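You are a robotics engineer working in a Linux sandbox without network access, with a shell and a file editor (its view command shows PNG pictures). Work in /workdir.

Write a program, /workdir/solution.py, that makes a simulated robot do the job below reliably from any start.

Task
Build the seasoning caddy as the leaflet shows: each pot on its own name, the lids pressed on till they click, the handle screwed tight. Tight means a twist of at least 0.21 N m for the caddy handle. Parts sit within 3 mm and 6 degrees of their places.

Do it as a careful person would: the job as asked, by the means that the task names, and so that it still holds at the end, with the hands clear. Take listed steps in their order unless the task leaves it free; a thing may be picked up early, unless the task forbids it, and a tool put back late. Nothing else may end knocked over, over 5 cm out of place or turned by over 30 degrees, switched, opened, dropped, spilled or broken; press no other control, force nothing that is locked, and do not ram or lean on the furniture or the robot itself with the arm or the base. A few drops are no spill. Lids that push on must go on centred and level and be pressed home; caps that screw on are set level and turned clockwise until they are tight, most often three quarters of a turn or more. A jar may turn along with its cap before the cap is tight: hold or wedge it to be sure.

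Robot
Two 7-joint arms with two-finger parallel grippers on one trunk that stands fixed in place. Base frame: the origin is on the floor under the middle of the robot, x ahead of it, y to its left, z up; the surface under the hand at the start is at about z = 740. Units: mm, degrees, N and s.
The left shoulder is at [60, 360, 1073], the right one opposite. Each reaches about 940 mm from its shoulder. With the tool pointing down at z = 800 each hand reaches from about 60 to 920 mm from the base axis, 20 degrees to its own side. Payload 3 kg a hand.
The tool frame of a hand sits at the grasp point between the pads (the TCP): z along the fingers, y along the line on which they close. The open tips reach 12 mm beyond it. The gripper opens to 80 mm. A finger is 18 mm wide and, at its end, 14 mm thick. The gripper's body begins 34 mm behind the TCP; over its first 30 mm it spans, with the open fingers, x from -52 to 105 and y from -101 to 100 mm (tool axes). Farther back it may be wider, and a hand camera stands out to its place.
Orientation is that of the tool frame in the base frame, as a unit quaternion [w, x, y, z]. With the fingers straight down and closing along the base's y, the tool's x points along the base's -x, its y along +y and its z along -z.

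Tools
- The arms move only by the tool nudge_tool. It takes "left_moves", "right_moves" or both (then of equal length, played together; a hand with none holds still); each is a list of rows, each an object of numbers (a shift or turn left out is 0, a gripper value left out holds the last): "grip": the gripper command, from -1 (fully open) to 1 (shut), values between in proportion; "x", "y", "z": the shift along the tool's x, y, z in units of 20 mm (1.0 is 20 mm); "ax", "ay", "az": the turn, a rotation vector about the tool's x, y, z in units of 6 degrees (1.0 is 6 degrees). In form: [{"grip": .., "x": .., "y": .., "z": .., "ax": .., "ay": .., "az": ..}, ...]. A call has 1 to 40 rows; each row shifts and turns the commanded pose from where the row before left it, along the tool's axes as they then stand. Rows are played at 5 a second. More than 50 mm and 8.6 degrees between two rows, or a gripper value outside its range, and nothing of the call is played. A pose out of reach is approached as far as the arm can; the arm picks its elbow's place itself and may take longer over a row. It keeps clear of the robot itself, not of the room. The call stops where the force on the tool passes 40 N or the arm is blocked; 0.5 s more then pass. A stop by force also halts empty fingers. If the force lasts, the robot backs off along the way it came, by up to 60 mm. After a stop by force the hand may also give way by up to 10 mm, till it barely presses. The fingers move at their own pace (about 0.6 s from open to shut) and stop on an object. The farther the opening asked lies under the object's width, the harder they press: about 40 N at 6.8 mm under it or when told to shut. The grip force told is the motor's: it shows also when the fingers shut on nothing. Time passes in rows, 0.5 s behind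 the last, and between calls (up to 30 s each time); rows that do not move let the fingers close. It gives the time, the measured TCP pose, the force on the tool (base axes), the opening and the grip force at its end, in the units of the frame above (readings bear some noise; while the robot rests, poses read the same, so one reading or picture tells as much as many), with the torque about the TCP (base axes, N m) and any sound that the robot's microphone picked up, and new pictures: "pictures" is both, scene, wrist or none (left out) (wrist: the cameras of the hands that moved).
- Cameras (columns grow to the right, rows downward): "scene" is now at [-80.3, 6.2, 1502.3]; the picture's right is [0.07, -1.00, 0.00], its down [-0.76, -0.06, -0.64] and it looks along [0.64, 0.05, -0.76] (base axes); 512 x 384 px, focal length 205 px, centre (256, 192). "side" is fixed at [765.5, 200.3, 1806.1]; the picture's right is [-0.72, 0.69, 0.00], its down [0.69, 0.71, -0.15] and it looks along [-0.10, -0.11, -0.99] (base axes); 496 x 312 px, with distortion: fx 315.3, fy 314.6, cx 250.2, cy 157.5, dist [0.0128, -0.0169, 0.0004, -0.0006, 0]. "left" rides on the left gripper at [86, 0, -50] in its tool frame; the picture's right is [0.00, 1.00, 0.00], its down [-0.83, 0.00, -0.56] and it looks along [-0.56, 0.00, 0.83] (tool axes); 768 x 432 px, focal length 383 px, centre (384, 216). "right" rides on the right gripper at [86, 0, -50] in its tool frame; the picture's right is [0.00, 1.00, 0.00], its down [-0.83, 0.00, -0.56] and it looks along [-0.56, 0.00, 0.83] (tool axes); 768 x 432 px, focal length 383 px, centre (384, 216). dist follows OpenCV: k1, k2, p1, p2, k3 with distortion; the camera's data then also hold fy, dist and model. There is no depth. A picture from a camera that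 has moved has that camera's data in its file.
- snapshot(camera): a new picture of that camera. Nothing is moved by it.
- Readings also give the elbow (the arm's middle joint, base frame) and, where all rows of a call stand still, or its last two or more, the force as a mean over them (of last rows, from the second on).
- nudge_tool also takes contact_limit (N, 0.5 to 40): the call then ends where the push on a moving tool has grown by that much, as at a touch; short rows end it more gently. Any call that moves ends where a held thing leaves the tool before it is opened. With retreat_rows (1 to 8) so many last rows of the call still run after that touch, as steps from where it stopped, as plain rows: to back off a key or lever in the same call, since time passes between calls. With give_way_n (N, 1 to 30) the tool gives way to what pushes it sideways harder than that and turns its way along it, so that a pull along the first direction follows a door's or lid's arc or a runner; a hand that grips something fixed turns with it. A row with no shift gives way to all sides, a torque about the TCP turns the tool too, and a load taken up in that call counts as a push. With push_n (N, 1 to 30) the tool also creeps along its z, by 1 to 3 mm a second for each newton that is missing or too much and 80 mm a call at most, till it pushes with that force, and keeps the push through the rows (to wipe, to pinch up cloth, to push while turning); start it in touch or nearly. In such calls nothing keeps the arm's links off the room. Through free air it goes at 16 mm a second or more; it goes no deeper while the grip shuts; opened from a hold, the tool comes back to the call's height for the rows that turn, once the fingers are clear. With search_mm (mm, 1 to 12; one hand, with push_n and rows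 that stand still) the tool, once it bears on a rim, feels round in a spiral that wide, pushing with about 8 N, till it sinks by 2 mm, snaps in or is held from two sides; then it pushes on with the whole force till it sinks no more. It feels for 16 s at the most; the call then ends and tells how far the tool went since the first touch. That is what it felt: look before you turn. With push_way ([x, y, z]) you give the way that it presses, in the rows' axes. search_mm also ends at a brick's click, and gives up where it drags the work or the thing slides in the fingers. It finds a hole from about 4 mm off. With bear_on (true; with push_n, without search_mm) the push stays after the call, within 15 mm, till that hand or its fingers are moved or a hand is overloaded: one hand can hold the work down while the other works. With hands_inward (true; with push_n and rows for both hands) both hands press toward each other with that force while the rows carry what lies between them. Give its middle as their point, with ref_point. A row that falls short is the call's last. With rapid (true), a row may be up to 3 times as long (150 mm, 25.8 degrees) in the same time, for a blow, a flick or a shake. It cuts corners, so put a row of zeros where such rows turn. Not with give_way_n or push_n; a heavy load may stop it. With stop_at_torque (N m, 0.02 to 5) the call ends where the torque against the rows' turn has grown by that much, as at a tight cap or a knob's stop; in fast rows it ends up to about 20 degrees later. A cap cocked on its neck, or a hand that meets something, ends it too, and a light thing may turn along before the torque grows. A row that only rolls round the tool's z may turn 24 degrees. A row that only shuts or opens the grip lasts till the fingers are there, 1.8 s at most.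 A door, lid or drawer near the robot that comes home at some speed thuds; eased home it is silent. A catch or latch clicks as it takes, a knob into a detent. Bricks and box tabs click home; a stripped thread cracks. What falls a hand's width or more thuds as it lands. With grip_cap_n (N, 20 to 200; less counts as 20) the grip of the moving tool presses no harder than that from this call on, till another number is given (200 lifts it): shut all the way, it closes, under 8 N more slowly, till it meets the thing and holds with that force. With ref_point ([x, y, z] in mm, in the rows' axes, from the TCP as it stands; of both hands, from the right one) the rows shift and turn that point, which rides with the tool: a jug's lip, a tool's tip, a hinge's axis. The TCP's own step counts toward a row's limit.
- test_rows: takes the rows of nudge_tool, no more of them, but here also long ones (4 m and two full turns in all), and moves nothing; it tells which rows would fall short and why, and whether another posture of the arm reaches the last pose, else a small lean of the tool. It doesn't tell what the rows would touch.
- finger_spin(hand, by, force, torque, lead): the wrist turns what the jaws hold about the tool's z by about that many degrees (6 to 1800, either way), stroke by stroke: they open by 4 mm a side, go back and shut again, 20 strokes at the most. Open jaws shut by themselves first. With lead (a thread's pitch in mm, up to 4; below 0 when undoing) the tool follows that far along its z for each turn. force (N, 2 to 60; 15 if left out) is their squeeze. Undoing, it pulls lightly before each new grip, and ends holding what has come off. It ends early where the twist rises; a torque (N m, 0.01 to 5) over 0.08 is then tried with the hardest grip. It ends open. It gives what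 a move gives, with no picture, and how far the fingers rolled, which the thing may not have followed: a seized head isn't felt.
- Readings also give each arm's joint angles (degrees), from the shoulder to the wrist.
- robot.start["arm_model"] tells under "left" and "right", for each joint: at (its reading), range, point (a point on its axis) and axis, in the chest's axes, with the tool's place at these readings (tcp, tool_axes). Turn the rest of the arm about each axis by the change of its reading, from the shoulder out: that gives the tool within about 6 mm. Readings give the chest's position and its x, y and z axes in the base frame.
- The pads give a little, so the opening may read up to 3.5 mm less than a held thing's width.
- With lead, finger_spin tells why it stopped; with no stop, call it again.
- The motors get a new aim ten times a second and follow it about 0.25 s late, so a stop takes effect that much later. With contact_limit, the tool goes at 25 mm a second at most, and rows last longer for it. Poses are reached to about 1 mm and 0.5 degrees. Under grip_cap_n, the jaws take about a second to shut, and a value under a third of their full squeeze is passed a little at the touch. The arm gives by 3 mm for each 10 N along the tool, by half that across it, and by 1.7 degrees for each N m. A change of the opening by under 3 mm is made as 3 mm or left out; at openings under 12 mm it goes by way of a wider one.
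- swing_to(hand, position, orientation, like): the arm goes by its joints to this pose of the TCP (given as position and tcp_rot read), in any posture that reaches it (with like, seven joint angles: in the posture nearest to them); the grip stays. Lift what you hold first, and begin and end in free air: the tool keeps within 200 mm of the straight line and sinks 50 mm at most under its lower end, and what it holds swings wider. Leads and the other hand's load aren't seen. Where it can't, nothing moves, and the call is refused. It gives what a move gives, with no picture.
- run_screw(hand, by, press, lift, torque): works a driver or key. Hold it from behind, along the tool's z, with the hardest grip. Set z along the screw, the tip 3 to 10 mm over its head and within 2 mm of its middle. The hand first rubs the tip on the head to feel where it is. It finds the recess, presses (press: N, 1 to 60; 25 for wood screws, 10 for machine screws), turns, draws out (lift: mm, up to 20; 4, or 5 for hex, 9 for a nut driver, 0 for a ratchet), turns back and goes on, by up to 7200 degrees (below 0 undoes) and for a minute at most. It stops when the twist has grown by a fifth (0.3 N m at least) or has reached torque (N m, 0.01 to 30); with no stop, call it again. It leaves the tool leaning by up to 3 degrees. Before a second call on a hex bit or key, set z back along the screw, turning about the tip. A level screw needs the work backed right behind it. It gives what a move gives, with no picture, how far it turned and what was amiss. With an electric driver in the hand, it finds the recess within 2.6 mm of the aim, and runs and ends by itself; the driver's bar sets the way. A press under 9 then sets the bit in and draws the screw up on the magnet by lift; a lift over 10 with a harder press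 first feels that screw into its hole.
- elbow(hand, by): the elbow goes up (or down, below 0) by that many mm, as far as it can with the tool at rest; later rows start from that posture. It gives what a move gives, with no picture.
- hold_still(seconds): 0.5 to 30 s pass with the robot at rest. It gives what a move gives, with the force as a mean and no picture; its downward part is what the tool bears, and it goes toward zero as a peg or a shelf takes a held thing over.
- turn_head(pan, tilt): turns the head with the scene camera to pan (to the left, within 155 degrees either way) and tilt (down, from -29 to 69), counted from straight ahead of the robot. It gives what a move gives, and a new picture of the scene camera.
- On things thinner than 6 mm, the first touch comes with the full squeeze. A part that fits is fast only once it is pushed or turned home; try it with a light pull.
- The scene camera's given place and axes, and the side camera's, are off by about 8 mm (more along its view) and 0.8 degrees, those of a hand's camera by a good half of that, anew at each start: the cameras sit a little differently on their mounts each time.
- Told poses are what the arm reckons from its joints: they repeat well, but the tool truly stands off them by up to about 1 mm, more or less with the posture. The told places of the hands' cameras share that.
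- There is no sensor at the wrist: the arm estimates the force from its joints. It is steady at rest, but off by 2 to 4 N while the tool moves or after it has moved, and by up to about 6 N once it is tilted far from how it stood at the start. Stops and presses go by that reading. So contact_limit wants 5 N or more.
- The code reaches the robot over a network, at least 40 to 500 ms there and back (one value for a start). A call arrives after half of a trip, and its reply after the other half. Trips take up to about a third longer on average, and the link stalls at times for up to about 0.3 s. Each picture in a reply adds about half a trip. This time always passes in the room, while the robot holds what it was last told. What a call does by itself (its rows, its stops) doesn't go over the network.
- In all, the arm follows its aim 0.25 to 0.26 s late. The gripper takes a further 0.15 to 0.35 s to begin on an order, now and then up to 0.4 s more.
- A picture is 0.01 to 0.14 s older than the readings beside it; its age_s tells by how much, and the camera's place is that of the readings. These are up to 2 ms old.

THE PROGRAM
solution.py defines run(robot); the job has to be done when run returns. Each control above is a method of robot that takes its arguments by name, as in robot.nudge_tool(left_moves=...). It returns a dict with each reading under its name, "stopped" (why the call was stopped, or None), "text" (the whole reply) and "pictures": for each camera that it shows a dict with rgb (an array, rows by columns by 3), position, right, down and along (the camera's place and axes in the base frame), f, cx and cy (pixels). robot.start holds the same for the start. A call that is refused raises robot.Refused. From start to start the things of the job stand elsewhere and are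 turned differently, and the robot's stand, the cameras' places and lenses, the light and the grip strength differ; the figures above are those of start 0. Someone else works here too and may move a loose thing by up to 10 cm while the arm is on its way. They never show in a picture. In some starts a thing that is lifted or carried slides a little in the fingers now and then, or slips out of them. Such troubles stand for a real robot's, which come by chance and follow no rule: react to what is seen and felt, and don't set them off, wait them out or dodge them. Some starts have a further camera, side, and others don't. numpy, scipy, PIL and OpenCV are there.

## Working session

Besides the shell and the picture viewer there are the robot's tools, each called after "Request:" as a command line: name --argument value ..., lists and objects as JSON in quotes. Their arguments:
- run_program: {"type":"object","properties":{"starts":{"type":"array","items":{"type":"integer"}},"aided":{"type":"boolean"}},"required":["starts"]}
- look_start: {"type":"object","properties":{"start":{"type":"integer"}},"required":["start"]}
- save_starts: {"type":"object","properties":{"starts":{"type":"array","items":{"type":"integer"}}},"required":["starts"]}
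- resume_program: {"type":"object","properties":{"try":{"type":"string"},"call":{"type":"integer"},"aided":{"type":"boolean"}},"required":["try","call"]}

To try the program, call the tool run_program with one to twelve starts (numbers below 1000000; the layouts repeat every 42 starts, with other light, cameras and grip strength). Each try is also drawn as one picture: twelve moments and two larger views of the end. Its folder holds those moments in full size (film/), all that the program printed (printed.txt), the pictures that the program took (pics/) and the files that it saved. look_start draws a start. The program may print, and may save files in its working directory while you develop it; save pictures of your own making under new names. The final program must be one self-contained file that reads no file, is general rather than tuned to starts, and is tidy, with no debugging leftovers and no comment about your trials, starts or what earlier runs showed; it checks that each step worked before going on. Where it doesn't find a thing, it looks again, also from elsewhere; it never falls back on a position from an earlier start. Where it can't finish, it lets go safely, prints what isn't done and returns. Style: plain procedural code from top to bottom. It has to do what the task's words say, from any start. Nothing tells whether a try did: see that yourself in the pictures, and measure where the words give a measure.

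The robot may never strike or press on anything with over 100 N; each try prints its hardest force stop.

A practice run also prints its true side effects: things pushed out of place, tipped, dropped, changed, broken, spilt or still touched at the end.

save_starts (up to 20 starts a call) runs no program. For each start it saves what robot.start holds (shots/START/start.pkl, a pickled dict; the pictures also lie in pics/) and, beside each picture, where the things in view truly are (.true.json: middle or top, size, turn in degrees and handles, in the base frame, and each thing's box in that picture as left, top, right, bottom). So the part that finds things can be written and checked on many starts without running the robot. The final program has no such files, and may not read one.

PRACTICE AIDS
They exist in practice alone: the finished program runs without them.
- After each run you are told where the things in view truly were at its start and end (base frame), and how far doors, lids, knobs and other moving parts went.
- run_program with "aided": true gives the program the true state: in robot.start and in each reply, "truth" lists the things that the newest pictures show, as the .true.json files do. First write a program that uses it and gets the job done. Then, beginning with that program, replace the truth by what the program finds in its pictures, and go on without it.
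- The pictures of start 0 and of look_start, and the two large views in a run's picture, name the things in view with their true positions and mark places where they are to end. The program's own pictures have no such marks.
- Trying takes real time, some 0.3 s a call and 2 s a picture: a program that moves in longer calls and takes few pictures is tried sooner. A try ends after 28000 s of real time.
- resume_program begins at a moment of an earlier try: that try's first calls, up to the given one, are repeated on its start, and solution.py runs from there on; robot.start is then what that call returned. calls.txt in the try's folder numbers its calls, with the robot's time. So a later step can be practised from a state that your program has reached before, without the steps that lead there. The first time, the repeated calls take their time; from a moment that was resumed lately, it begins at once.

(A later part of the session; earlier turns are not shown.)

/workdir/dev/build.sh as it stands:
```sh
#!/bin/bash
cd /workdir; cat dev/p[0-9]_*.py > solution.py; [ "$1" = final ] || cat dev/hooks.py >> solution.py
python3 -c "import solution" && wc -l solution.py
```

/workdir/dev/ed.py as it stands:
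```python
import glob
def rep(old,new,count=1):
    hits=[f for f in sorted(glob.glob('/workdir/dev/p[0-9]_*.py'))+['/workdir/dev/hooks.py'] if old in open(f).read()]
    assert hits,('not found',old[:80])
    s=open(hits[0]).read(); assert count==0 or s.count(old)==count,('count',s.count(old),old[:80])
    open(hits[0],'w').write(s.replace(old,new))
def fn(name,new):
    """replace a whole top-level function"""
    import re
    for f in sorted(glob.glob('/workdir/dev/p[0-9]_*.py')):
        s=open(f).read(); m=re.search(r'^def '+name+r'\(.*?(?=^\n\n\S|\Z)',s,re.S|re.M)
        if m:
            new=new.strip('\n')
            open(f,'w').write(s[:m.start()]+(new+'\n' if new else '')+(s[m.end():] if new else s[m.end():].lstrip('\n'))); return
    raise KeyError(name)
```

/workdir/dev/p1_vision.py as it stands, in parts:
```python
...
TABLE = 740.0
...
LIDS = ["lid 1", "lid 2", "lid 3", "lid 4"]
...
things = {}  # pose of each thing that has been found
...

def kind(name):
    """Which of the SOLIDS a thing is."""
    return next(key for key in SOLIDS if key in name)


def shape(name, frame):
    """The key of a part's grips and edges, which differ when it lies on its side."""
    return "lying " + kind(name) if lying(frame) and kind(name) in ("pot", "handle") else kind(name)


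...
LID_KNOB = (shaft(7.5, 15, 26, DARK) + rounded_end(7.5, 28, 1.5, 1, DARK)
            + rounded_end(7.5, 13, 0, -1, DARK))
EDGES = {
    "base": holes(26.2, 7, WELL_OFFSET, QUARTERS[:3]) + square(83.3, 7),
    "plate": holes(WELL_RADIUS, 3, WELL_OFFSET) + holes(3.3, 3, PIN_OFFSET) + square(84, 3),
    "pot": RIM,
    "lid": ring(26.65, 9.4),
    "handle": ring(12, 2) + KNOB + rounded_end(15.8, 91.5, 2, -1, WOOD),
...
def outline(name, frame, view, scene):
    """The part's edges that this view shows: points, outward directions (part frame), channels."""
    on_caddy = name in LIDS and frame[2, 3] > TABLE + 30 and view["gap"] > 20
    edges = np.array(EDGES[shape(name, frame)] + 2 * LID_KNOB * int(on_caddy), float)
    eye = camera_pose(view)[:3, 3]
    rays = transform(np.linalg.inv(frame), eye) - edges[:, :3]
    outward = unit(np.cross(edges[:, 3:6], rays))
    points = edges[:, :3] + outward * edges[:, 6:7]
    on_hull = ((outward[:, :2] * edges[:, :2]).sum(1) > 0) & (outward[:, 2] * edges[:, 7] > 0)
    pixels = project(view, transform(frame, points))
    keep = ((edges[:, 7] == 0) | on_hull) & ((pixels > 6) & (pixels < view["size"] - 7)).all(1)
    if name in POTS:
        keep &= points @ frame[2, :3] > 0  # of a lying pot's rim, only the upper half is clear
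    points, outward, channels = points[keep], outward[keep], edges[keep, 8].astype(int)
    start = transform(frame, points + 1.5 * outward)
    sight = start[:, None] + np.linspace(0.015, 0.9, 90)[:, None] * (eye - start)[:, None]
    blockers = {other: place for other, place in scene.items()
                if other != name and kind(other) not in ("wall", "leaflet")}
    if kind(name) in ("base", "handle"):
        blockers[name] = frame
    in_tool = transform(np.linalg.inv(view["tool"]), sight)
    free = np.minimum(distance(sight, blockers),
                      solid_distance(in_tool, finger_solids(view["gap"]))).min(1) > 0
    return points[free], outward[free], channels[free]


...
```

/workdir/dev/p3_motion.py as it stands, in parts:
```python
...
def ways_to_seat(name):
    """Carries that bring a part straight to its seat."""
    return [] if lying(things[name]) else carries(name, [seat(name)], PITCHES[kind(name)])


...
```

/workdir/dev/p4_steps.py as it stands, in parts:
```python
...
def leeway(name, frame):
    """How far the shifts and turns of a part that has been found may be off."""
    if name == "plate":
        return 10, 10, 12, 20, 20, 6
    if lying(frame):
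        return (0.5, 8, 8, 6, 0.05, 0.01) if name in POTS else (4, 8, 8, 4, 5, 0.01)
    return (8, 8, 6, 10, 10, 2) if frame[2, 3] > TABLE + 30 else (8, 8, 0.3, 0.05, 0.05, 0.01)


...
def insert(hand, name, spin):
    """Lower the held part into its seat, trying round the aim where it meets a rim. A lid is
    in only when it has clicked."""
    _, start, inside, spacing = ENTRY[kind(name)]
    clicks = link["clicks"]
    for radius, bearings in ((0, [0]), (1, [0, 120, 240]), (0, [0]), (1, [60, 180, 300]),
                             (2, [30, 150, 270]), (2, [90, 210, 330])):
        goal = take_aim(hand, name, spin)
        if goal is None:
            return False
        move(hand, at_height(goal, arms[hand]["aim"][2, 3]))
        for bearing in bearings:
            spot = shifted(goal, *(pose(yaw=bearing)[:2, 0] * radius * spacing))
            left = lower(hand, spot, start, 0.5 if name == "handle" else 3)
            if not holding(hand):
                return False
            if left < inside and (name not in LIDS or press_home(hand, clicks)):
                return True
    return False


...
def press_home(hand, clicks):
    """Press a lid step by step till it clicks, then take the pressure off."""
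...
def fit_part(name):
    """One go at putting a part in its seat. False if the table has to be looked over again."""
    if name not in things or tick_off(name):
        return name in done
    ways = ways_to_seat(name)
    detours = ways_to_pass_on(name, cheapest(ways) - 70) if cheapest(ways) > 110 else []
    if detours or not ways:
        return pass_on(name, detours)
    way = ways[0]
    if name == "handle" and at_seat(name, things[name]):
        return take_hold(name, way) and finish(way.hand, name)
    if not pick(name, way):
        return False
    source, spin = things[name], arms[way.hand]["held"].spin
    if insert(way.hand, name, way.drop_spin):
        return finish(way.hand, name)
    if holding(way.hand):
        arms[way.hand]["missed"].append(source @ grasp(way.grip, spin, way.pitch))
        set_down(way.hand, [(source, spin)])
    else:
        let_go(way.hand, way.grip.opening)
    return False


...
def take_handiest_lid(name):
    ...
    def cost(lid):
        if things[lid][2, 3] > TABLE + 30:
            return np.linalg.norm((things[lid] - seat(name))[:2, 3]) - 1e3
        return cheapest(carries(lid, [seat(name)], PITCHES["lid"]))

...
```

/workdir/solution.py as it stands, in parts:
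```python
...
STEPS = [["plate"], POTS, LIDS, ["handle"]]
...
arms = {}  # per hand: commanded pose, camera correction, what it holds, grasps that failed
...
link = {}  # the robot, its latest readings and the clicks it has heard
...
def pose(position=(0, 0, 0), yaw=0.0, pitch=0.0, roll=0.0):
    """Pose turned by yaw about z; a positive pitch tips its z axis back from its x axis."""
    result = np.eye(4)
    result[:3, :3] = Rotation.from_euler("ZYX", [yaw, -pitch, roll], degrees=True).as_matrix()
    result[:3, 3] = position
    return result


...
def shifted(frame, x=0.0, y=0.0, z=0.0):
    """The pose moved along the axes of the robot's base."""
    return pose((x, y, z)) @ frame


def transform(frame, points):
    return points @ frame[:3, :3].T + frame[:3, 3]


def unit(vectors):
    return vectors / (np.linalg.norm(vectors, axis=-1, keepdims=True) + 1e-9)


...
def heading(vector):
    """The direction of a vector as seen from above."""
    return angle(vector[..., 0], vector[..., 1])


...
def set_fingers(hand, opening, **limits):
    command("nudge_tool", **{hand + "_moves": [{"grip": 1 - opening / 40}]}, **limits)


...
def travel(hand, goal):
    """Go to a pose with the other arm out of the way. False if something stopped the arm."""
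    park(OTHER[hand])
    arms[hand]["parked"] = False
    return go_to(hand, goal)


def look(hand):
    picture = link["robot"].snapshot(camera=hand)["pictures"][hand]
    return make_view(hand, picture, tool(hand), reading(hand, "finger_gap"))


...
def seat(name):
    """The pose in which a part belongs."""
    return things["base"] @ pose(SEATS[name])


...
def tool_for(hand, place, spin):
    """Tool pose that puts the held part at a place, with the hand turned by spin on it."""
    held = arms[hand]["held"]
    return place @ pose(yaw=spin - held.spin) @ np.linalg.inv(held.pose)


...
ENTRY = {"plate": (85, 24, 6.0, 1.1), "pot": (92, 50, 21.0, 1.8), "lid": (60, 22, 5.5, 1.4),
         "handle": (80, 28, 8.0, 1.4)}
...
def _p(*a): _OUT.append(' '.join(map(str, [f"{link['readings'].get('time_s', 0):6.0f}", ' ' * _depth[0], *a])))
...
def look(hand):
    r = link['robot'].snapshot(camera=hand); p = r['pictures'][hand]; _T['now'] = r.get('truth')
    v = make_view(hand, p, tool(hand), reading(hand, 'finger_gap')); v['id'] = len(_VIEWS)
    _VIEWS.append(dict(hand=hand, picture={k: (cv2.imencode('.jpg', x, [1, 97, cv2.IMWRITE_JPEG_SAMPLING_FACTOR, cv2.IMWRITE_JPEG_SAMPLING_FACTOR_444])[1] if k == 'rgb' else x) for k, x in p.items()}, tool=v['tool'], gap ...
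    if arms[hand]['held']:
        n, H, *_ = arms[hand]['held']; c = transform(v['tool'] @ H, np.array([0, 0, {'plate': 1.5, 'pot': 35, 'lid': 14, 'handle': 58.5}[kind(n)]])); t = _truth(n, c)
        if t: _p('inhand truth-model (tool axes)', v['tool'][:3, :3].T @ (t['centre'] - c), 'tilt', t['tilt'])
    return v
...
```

```bash
cd /workdir/dev; cat > e52.py <<'EOF'
from ed import *
rep('''def kind(name):''','''def on_caddy(frame):
    return frame[2, 3] > TABLE + 30


def kind(name):''')
rep('''    on_caddy = name in LIDS and frame[2, 3] > TABLE + 30 and view["gap"] > 20
    edges = np.array(EDGES[shape(name, frame)] + 2 * LID_KNOB * int(on_caddy), float)
''','''    with_knob = name in LIDS and on_caddy(frame) and view["gap"] > 20
    edges = np.array(EDGES[shape(name, frame)] + (2 * LID_KNOB if with_knob else []), float)
''')
rep('if frame[2, 3] > TABLE + 30 else (8, 8, 0.3','if on_caddy(frame) else (8, 8, 0.3')
rep('''        if things[lid][2, 3] > TABLE + 30:
''','''        if on_caddy(things[lid]):
''')
rep('''            if left < inside and (name not in LIDS or press_home(hand, clicks)):
                return True
''','''            if left < inside:
                return name not in LIDS or press_home(hand, clicks)
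''')
rep('''    ways = ways_to_seat(name)
    detours''','''    # A loose lid on the caddy may be aslant: it goes by way of the table, where it lies level.
    ways = [] if name in LIDS and on_caddy(things[name]) else ways_to_seat(name)
    detours''')
EOF
python3 e52.py; cat > t28.py <<'EOF'
import re,glob,numpy as np
n=0
for f in sorted(glob.glob('/workdir/runs/0[34]*/trace.txt')):
    if int(f.split('/')[-2][:3])<37: continue
    n+=1
    L=open(f).read().split('\n'); way=None
    for i,l in enumerate(L):
        m=re.search(r'> pick (.*?) \(',l)
        if m: way=m.group(1)
        m=re.search(r' 1 1.0  \[(.*?)\]',l)
        if m: p0=np.array(m.group(1).split(),float); t0=float(l.split()[0])
        if 'left the tool' in l:
            p=np.array(re.search(r'\[(.*?)\]',l).group(1).split(),float)
            print(f.split('/')[-2][:3],way[:6],(p-p0).round().astype(int),float(l.split()[0])-t0,end=' | ')
print(n)
EOF
python3 t28.py
```

```text
037 plate [152 246 112] 10.0 | 039 sugar  [ 0  0 93] 4.0 | 039 lid 4 [ -1   0 109] 4.0 | 039 lid 1 [ 70  55 130] 5.0 | 040 sugar  [  0  -1 100] 4.0 | 040 plate [187 100 122] 9.0 | 041 peanut [ 0  0 25] 2.0 | 041 handle [  0   0 135] 4.0 | 042 sugar  [ -9 -78  98] 6.0 | 042 lid 2 [  64 -148  132] 6.0 | 042 lid 3 [-1  0 96] 4.0 | 042 handle [ 0  0 25] 2.0 | 042 lid 2 [-1  0 24] 2.0 | 043 sugar  [-1  0 97] 3.0 | 043 handle [ 0  0 94] 3.0 | 045 plate [ 65  44 122] 5.0 | 045 lid 2 [ 0  0 22] 2.0 | 045 chilli [ 39 -50 100] 6.0 | 045 lid 4 [ 0  0 89] 4.0 | 045 lid 2 [  0   0 106] 4.0 | 045 lid 2 [-1 -1 22] 2.0 | 045 lid 2 [ -1   0 102] 3.0 | 045 herb p [ -1   0 100] 4.0 | 59
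```

```bash
cd /workdir; cat > dev/x9.py <<'EOF'

# ---- practice only: deliberate drops over the caddy
_DROP = set(LIDS); _SKEW = [True]
_rng = np.random.default_rng()
_take_aim = take_aim
def take_aim(hand, name, spin):
    if name in _DROP:
        _DROP.discard(name)
        if name in LIDS and _SKEW and _SKEW.pop():
            g = _take_aim(hand, name, spin)
            if g is None: return g
            c = (g @ arms[hand]['held'].pose)[:3, 3]
            _p('SKEW', name)
            return pose(c) @ pose(yaw=heading(g[:2, 0])) @ pose(pitch=13) @ pose(yaw=-heading(g[:2, 0])) @ pose(-c) @ shifted(g, z=-3)
        over = shifted(tool_for(hand, seat(name), spin), z=ENTRY[kind(name)][0])
        src = arms[hand]['aim'][:2, 3]; line = unit(src - over[:2, 3]); best = []
        for d in np.arange(0, min(200, np.linalg.norm(src - over[:2, 3])), 4):
            p = over[:2, 3] + line * d
            if abs(transform(np.linalg.inv(things['base']), np.r_[p, 0]))[:2].max() < 108: best.append(d)
        d = _rng.choice(best)
        travel(hand, shifted(over, *(line * d), 5)); set_fingers(hand, min(80, arms[hand]['held'].width + 25))
        r = link['robot'].hold_still(seconds=2); v = look(hand)
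        _T.setdefault('tw', []).append(f"DROP {name} d{d:.0f}"); _p('DROP', name, d)
        return None
    return _take_aim(hand, name, spin)
STEPS.pop()
EOF
dev/build.sh; cat dev/x9.py >> solution.py; python3 -c "import solution"
```

```text
1653 solution.py
```

Request:
run_program --starts '[2022,2023,2024,2026,2027,2028,2030,2033]' --aided true

```text
start 2022: the program ran to its end; ended at 1341 s after 703 calls; force stops 0; side effects: caddy lid on the floor; picture: runs/046_start2022/film.png
truly, at the start (base frame, mm): caddy base middle [741.0, -34.0, 766.0], turned 83.0 degrees; caddy well plate middle [680.0, -270.0, 755.0], turned -90.0 degrees; chilli seasoning pot middle [690.0, 131.0, 775.0], turned 119.0 degrees; sugar seasoning pot middle [758.0, 240.0, 775.0], turned -84.0 degrees; peanut seasoning pot middle [551.0, 82.0, 775.0], turned 14.0 degrees; herb seasoning pot middle [833.0, 361.0, 775.0], turned 88.0 degrees; seasoning pot lid middle [592.0, 220.0, 754.0], turned 99.0 degrees; seasoning pot lid middle [559.0, -5.0, 754.0], turned 93.0 degrees; seasoning pot lid middle [581.0, -115.0, 754.0], turned -160.0 degrees; seasoning pot lid middle [923.0, -314.0, 754.0], turned 173.0 degrees; caddy handle middle [798.0, -418.0, 754.0], turned 28.0 degrees; wooden plate rest middle [680.0, -270.0, 747.0], turned -90.0 degrees; wooden peg stand middle [670.0, -405.0, 751.0], turned -90.0 degrees
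truly, at the end (base frame, mm): caddy base middle [742.0, -35.0, 766.0], turned 83.0 degrees; caddy well plate middle [742.0, -35.0, 777.0], turned -98.0 degrees; chilli seasoning pot middle [778.0, -81.0, 782.0], turned 133.0 degrees; sugar seasoning pot middle [789.0, 2.0, 782.0], turned -40.0 degrees; peanut seasoning pot middle [695.0, -71.0, 782.0], turned 12.0 degrees; herb seasoning pot middle [694.0, 16.0, 802.0], turned 66.0 degrees; seasoning pot lid middle [789.0, 2.0, 824.0], turned 78.0 degrees; seasoning pot lid middle [269.0, -47.0, 15.0], turned 32.0 degrees; seasoning pot lid middle [778.0, -81.0, 824.0], turned -164.0 degrees; seasoning pot lid middle [656.0, 28.0, 818.0], turned 94.0 degrees; caddy handle middle [798.0, -418.0, 754.0], turned 28.0 degrees; wooden peg stand middle [670.0, -405.0, 751.0], turned -90.0 degrees
Not done: lid 1, lid 2, handle
cpu 208 views 199 time 1340.9 done 7 elbow 284 surveys 19 762 slip lid 1 [624.  47. 865.] DROP lid 3 d132 DROP lid 1 d0

start 2023: the program ran to its end; ended at 1051 s after 617 calls; force stops 0; side effects: none; picture: runs/046_start2023/film.png
truly, at the start (base frame, mm): caddy base middle [720.0, 19.0, 766.0], turned -79.0 degrees; caddy well plate middle [680.0, -270.0, 755.0], turned -90.0 degrees; chilli seasoning pot middle [742.0, 252.0, 775.0], turned 159.0 degrees; sugar seasoning pot middle [526.0, 75.0, 775.0], turned 19.0 degrees; peanut seasoning pot middle [643.0, 265.0, 775.0], turned -122.0 degrees; herb seasoning pot middle [683.0, 364.0, 775.0], turned 95.0 degrees; seasoning pot lid middle [541.0, -194.0, 754.0], turned -179.0 degrees; seasoning pot lid middle [526.0, -104.0, 754.0], turned -7.0 degrees; seasoning pot lid middle [817.0, -189.0, 754.0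], turned -104.0 degrees; seasoning pot lid middle [852.0, -400.0, 754.0], turned -58.0 degrees; caddy handle middle [651.0, -149.0, 755.0], turned -166.0 degrees; wooden plate rest middle [680.0, -270.0, 747.0], turned -90.0 degrees; wooden peg stand middle [670.0, -405.0, 751.0], turned -90.0 degrees
truly, at the end (base frame, mm): caddy base middle [720.0, 19.0, 766.0], turned -79.0 degrees; caddy well plate middle [721.0, 19.0, 777.0], turned -79.0 degrees; chilli seasoning pot middle [671.0, 53.0, 782.0], turned 142.0 degrees; sugar seasoning pot middle [688.0, -29.0, 782.0], turned 2.0 degrees; peanut seasoning pot middle [754.0, 69.0, 782.0], turned 180.0 degrees; herb seasoning pot middle [771.0, -14.0, 782.0], turned 157.0 degrees; seasoning pot lid middle [405.0, -228.0, 755.0], turned 105.0 degrees; seasoning pot lid middle [754.0, 69.0, 824.0], turned 16.0 degrees; seasoning pot lid middle [771.0, -14.0, 824.0], turned -110.0 degrees; seasoning pot lid middle [688.0, -29.0, 824.0], turned -73.0 degrees; caddy handle middle [651.0, -149.0, 755.0], turned -166.0 degrees; wooden peg stand middle [670.0, -405.0, 751.0], turned -90.0 degrees
Not done: lid 3, handle
cpu 160 views 161 time 1050.5 done 8 elbow 281 surveys 14 354 slip lid 1 [ 816. -190.  787.] 420 slip lid 1 [ 815. -189.  882.] 546 slip lid 2 [ 541. -194.  901.] 546 thud DROP lid 2 d96 DROP lid 4 d52

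start 2024: the program ran to its end; ended at 965 s after 597 calls; force stops 0; side effects: none; picture: runs/046_start2024/film.png
truly, at the start (base frame, mm): caddy base middle [587.0, 31.0, 766.0], turned 112.0 degrees; caddy well plate middle [609.0, -193.0, 752.0], turned 99.0 degrees; chilli seasoning pot middle [713.0, 461.0, 775.0], turned 121.0 degrees; sugar seasoning pot middle [799.0, 318.0, 775.0], turned 99.0 degrees; peanut seasoning pot middle [617.0, 196.0, 775.0], turned 40.0 degrees; herb seasoning pot middle [754.0, 227.0, 775.0], turned 162.0 degrees; seasoning pot lid middle [612.0, 294.0, 754.0], turned 166.0 degrees; seasoning pot lid middle [440.0, 391.0, 754.0], turned -46.0 degrees; seasoning pot lid middle [784.0, 23.0, 754.0], turned 156.0 degrees; seasoning pot lid middle [837.0, -255.0, 754.0], turned -24.0 degrees; caddy handle middle [808.0, -430.0, 754.0], turned -80.0 degrees; wooden plate rest middle [684.0, -218.0, 747.0], turned -90.0 degrees; wooden peg stand middle [726.0, -369.0, 751.0], turned -111.0 degrees
truly, at the end (base frame, mm): caddy base middle [588.0, 31.0, 766.0], turned 112.0 degrees; caddy well plate middle [589.0, 30.0, 777.0], turned -158.0 degrees; chilli seasoning pot middle [645.0, 7.0, 782.0], turned 81.0 degrees; sugar seasoning pot middle [613.0, 86.0, 782.0], turned 45.0 degrees; peanut seasoning pot middle [566.0, -25.0, 782.0], turned 65.0 degrees; herb seasoning pot middle [533.0, 54.0, 782.0], turned 139.0 degrees; seasoning pot lid middle [645.0, 7.0, 824.0], turned 141.0 degrees; seasoning pot lid middle [613.0, 86.0, 824.0], turned 117.0 degrees; seasoning pot lid middle [604.0, 36.0, 805.0], turned -141.0 degrees; seasoning pot lid middle [566.0, -25.0, 824.0], turned 5.0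 degrees; caddy handle middle [808.0, -430.0, 754.0], turned -80.0 degrees
Not done: lid 1, handle
cpu 135 views 148 time 964.5 done 8 elbow 240 surveys 12 DROP lid 4 d48 DROP lid 2 d0 DROP lid 1 d48

start 2026: the program ran to its end; ended at 819 s after 473 calls; force stops 0; side effects: none; picture: runs/046_start2026/film.png
truly, at the start (base frame, mm): caddy base middle [670.0, 130.0, 766.0], turned -90.0 degrees; caddy well plate middle [424.0, 59.0, 741.0], turned 10.0 degrees; chilli seasoning pot middle [713.0, 418.0, 775.0], turned 95.0 degrees; sugar seasoning pot middle [702.0, 289.0, 775.0], turned -40.0 degrees; peanut seasoning pot middle [575.0, 364.0, 775.0], turned -124.0 degrees; herb seasoning pot middle [570.0, 451.0, 775.0], turned -2.0 degrees; seasoning pot lid middle [580.0, 272.0, 754.0], turned -37.0 degrees; seasoning pot lid middle [358.0, 382.0, 754.0], turned 75.0 degrees; seasoning pot lid middle [747.0, -23.0, 754.0], turned 79.0 degrees; seasoning pot lid middle [889.0, -245.0, 754.0], turned -33.0 degrees; caddy handle middle [481.0, -342.0, 754.0], turned 147.0 degrees; wooden peg stand middle [500.0, -252.0, 751.0], turned -52.0 degrees; wooden plate rest middle [630.0, -120.0, 747.0], turned -90.0 degrees
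truly, at the end (base frame, mm): caddy base middle [670.0, 130.0, 766.0], turned -90.0 degrees; caddy well plate middle [670.0, 130.0, 777.0], turned 0.0 degrees; chilli seasoning pot middle [628.0, 173.0, 782.0], turned 71.0 degrees; sugar seasoning pot middle [629.0, 88.0, 782.0], turned -103.0 degrees; peanut seasoning pot middle [712.0, 172.0, 782.0], turned -97.0 degrees; herb seasoning pot middle [551.0, 49.0, 767.0], turned -70.0 degrees; seasoning pot lid middle [580.0, 272.0, 754.0], turned -37.0 degrees; seasoning pot lid middle [358.0, 382.0, 754.0], turned 75.0 degrees; seasoning pot lid middle [747.0, -23.0, 754.0], turned 79.0 degrees; seasoning pot lid middle [889.0, -245.0, 754.0], turned -33.0 degrees; caddy handle middle [481.0, -342.0, 754.0], turned 147.0 degrees; wooden peg stand middle [500.0, -252.0, 751.0], turned -52.0 degrees
Not done: herb pot, lid 1, lid 2, lid 3, lid 4, handle
cpu 166 views 92 time 818.9 done 4 elbow 136 surveys 6 148 slip peanut pot [573. 363. 897.] 250 slip herb pot [570. 451. 896.] 652 slip herb pot [424. -17. 856.]

start 2027: the program ran to its end; ended at 952 s after 557 calls; force stops 0; side effects: none; picture: runs/046_start2027/film.png
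truly, at the start (base frame, mm): caddy base middle [701.0, -10.0, 766.0], turned -75.0 degrees; caddy well plate middle [536.0, -241.0, 755.0], turned -89.0 degrees; chilli seasoning pot middle [730.0, 266.0, 775.0], turned -81.0 degrees; sugar seasoning pot middle [725.0, 384.0, 775.0], turned 156.0 degrees; peanut seasoning pot middle [494.0, -58.0, 775.0], turned 115.0 degrees; herb seasoning pot middle [481.0, 60.0, 775.0], turned 67.0 degrees; seasoning pot lid middle [404.0, 227.0, 754.0], turned -104.0 degrees; seasoning pot lid middle [691.0, 168.0, 754.0], turned -39.0 degrees; seasoning pot lid middle [761.0, -347.0, 754.0], turned -96.0 degrees; seasoning pot lid middle [766.0, -227.0, 754.0], turned 167.0 degrees; caddy handle middle [538.0, -469.0, 754.0], turned -165.0 degrees; wooden plate rest middle [594.0, -236.0, 747.0], turned -83.0 degrees; wooden peg stand middle [573.0, -440.0, 751.0], turned -92.0 degrees; caddy leaflet middle [935.0, -11.0, 873.0], turned -89.0 degrees
truly, at the end (base frame, mm): caddy base middle [700.0, -10.0, 766.0], turned -75.0 degrees; caddy well plate middle [700.0, -9.0, 777.0], turned -75.0 degrees; chilli seasoning pot middle [648.0, 21.0, 782.0], turned -103.0 degrees; sugar seasoning pot middle [670.0, -59.0, 782.0], turned 149.0 degrees; peanut seasoning pot middle [729.0, 42.0, 782.0], turned 103.0 degrees; herb seasoning pot middle [751.0, -40.0, 782.0], turned 47.0 degrees; seasoning pot lid middle [670.0, -59.0, 824.0], turned 9.0 degrees; seasoning pot lid middle [689.0, 146.0, 755.0], turned 84.0 degrees; seasoning pot lid middle [729.0, 42.0, 824.0], turned -66.0 degrees; seasoning pot lid middle [751.0, -40.0, 824.0], turned -179.0 degrees; caddy handle middle [538.0, -469.0, 754.0], turned -165.0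 degrees; wooden peg stand middle [573.0, -440.0, 751.0], turned -92.0 degrees; wooden plate rest middle [595.0, -234.0, 747.0], turned -83.0 degrees
Not done: lid 3, handle
cpu 108 views 143 time 951.9 done 8 elbow 286 surveys 12 DROP lid 2 d12 DROP lid 4 d76

start 2028: the program ran to its end; ended at 1101 s after 731 calls; force stops 0; side effects: none; picture: runs/046_start2028/film.png
truly, at the start (base frame, mm): caddy base middle [630.0, -83.0, 766.0], turned -85.0 degrees; caddy well plate middle [608.0, -298.0, 755.0], turned 73.0 degrees; chilli seasoning pot middle [784.0, 283.0, 775.0], turned 72.0 degrees; sugar seasoning pot middle [404.0, 122.0, 775.0], turned 25.0 degrees; peanut seasoning pot middle [786.0, 93.0, 775.0], turned 151.0 degrees; herb seasoning pot middle [697.0, 183.0, 775.0], turned 99.0 degrees; seasoning pot lid middle [447.0, -33.0, 754.0], turned 173.0 degrees; seasoning pot lid middle [569.0, 324.0, 754.0], turned -39.0 degrees; seasoning pot lid middle [789.0, -27.0, 754.0], turned -56.0 degrees; seasoning pot lid middle [766.0, -227.0, 754.0], turned 161.0 degrees; caddy handle middle [842.0, -425.0, 754.0], turned -78.0 degrees; wooden plate rest middle [630.0, -320.0, 747.0], turned -90.0 degrees; wooden peg stand middle [620.0, -455.0, 751.0], turned -90.0 degrees
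truly, at the end (base frame, mm): caddy base middle [632.0, -84.0, 766.0], turned -85.0 degrees; caddy well plate middle [632.0, -84.0, 777.0], turned 5.0 degrees; chilli seasoning pot middle [586.0, -46.0, 782.0], turned 41.0 degrees; sugar seasoning pot middle [594.0, -130.0, 782.0], turned -6.0 degrees; peanut seasoning pot middle [671.0, -37.0, 782.0], turned 94.0 degrees; herb seasoning pot middle [679.0, -121.0, 782.0], turned 77.0 degrees; seasoning pot lid middle [523.0, -68.0, 766.0], turned 96.0 degrees; seasoning pot lid middle [671.0, -37.0, 824.0], turned -68.0 degrees; seasoning pot lid middle [729.0, 441.0, 755.0], turned -107.0 degrees; seasoning pot lid middle [679.0, -121.0, 824.0], turned 171.0 degrees; caddy handle middle [842.0, -425.0, 754.0], turned -78.0 degrees; wooden peg stand middle [620.0, -455.0, 751.0], turned -90.0 degrees; wooden plate rest middle [629.0, -320.0, 747.0], turned -90.0 degrees
Not done: lid 3, lid 4, handle
cpu 199 views 217 time 1100.6 done 7 elbow 333 surveys 21 103 slip plate [631. -82. 842.] DROP lid 2 d140 DROP lid 4 d96

start 2030: the program ran to its end; ended at 740 s after 419 calls; force stops 0; side effects: none; picture: runs/046_start2030/film.png
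truly, at the start (base frame, mm): caddy base middle [674.0, 22.0, 766.0], turned -90.0 degrees; caddy well plate middle [617.0, -193.0, 755.0], turned -72.0 degrees; chilli seasoning pot middle [897.0, 315.0, 775.0], turned -88.0 degrees; sugar seasoning pot middle [521.0, -36.0, 775.0], turned 165.0 degrees; peanut seasoning pot middle [471.0, 91.0, 775.0], turned 141.0 degrees; herb seasoning pot middle [599.0, 389.0, 775.0], turned 159.0 degrees; seasoning pot lid middle [584.0, 241.0, 754.0], turned -133.0 degrees; seasoning pot lid middle [770.0, 182.0, 754.0], turned 120.0 degrees; seasoning pot lid middle [800.0, -360.0, 754.0], turned 28.0 degrees; seasoning pot lid middle [788.0, -167.0, 754.0], turned -170.0 degrees; caddy handle middle [731.0, -430.0, 754.0], turned -3.0 degrees; wooden plate rest middle [630.0, -220.0, 747.0], turned -90.0 degrees; wooden peg stand middle [672.0, -353.0, 751.0], turned -103.0 degrees
truly, at the end (base frame, mm): caddy base middle [674.0, 22.0, 766.0], turned -90.0 degrees; caddy well plate middle [675.0, 22.0, 777.0], turned 0.0 degrees; chilli seasoning pot middle [633.0, 64.0, 782.0], turned 38.0 degrees; sugar seasoning pot middle [632.0, -19.0, 782.0], turned 127.0 degrees; peanut seasoning pot middle [717.0, 64.0, 782.0], turned 166.0 degrees; herb seasoning pot middle [440.0, -161.0, 767.0], turned 44.0 degrees; seasoning pot lid middle [584.0, 241.0, 754.0], turned -133.0 degrees; seasoning pot lid middle [770.0, 182.0, 754.0], turned 120.0 degrees; seasoning pot lid middle [800.0, -360.0, 754.0], turned 28.0 degrees; seasoning pot lid middle [788.0, -167.0, 754.0], turned -170.0 degrees; caddy handle middle [731.0, -430.0, 754.0], turned -3.0 degrees; wooden peg stand middle [672.0, -353.0, 751.0], turned -103.0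 degrees; wooden plate rest middle [631.0, -220.0, 747.0], turned -90.0 degrees
Not done: herb pot, lid 1, lid 2, lid 3, lid 4, handle
cpu 137 views 65 time 740.2 done 4 elbow 242 surveys 3 123 slip plate [674.  23. 814.] 123 slip plate [673.  23. 814.] 239 slip herb pot [599. 391. 898.]

start 2033: the program ran to its end; ended at 744 s after 479 calls; force stops 0; side effects: none; picture: runs/046_start2033/film.png
truly, at the start (base frame, mm): caddy base middle [666.0, -78.0, 766.0], turned -90.0 degrees; caddy well plate middle [611.0, -307.0, 755.0], turned 108.0 degrees; chilli seasoning pot middle [677.0, 291.0, 775.0], turned -171.0 degrees; sugar seasoning pot middle [706.0, 96.0, 775.0], turned 139.0 degrees; peanut seasoning pot middle [805.0, -87.0, 775.0], turned 121.0 degrees; herb seasoning pot middle [428.0, 129.0, 775.0], turned -67.0 degrees; seasoning pot lid middle [555.0, 85.0, 754.0], turned 117.0 degrees; seasoning pot lid middle [540.0, 253.0, 754.0], turned -17.0 degrees; seasoning pot lid middle [788.0, -254.0, 754.0], turned -67.0 degrees; seasoning pot lid middle [804.0, -399.0, 754.0], turned 76.0 degrees; caddy handle middle [680.0, -501.0, 754.0], turned -42.0 degrees; wooden plate rest middle [630.0, -320.0, 747.0], turned -90.0 degrees; wooden peg stand middle [573.0, -471.0, 751.0], turned -79.0 degrees
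truly, at the end (base frame, mm): caddy base middle [666.0, -78.0, 766.0], turned -90.0 degrees; caddy well plate middle [666.0, -78.0, 777.0], turned 90.0 degrees; chilli seasoning pot middle [625.0, -35.0, 782.0], turned 160.0 degrees; sugar seasoning pot middle [624.0, -120.0, 782.0], turned 121.0 degrees; peanut seasoning pot middle [710.0, -37.0, 782.0], turned 80.0 degrees; herb seasoning pot middle [707.0, -120.0, 782.0], turned -42.0 degrees; seasoning pot lid middle [707.0, -120.0, 824.0], turned 95.0 degrees; seasoning pot lid middle [624.0, -120.0, 824.0], turned 149.0 degrees; seasoning pot lid middle [625.0, -35.0, 824.0], turned 10.0 degrees; seasoning pot lid middle [710.0, -37.0, 824.0], turned 106.0 degrees; caddy handle middle [680.0, -501.0, 754.0], turned -42.0 degrees; wooden peg stand middle [573.0, -471.0, 751.0], turned -79.0 degrees; wooden plate rest middle [627.0, -320.0, 747.0], turned -91.0 degrees
Not done: handle
cpu 96 views 88 time 744.3 done 9 elbow 345 surveys 4 DROP lid 1 d4 DROP lid 3 d40 DROP lid 4 d116
```

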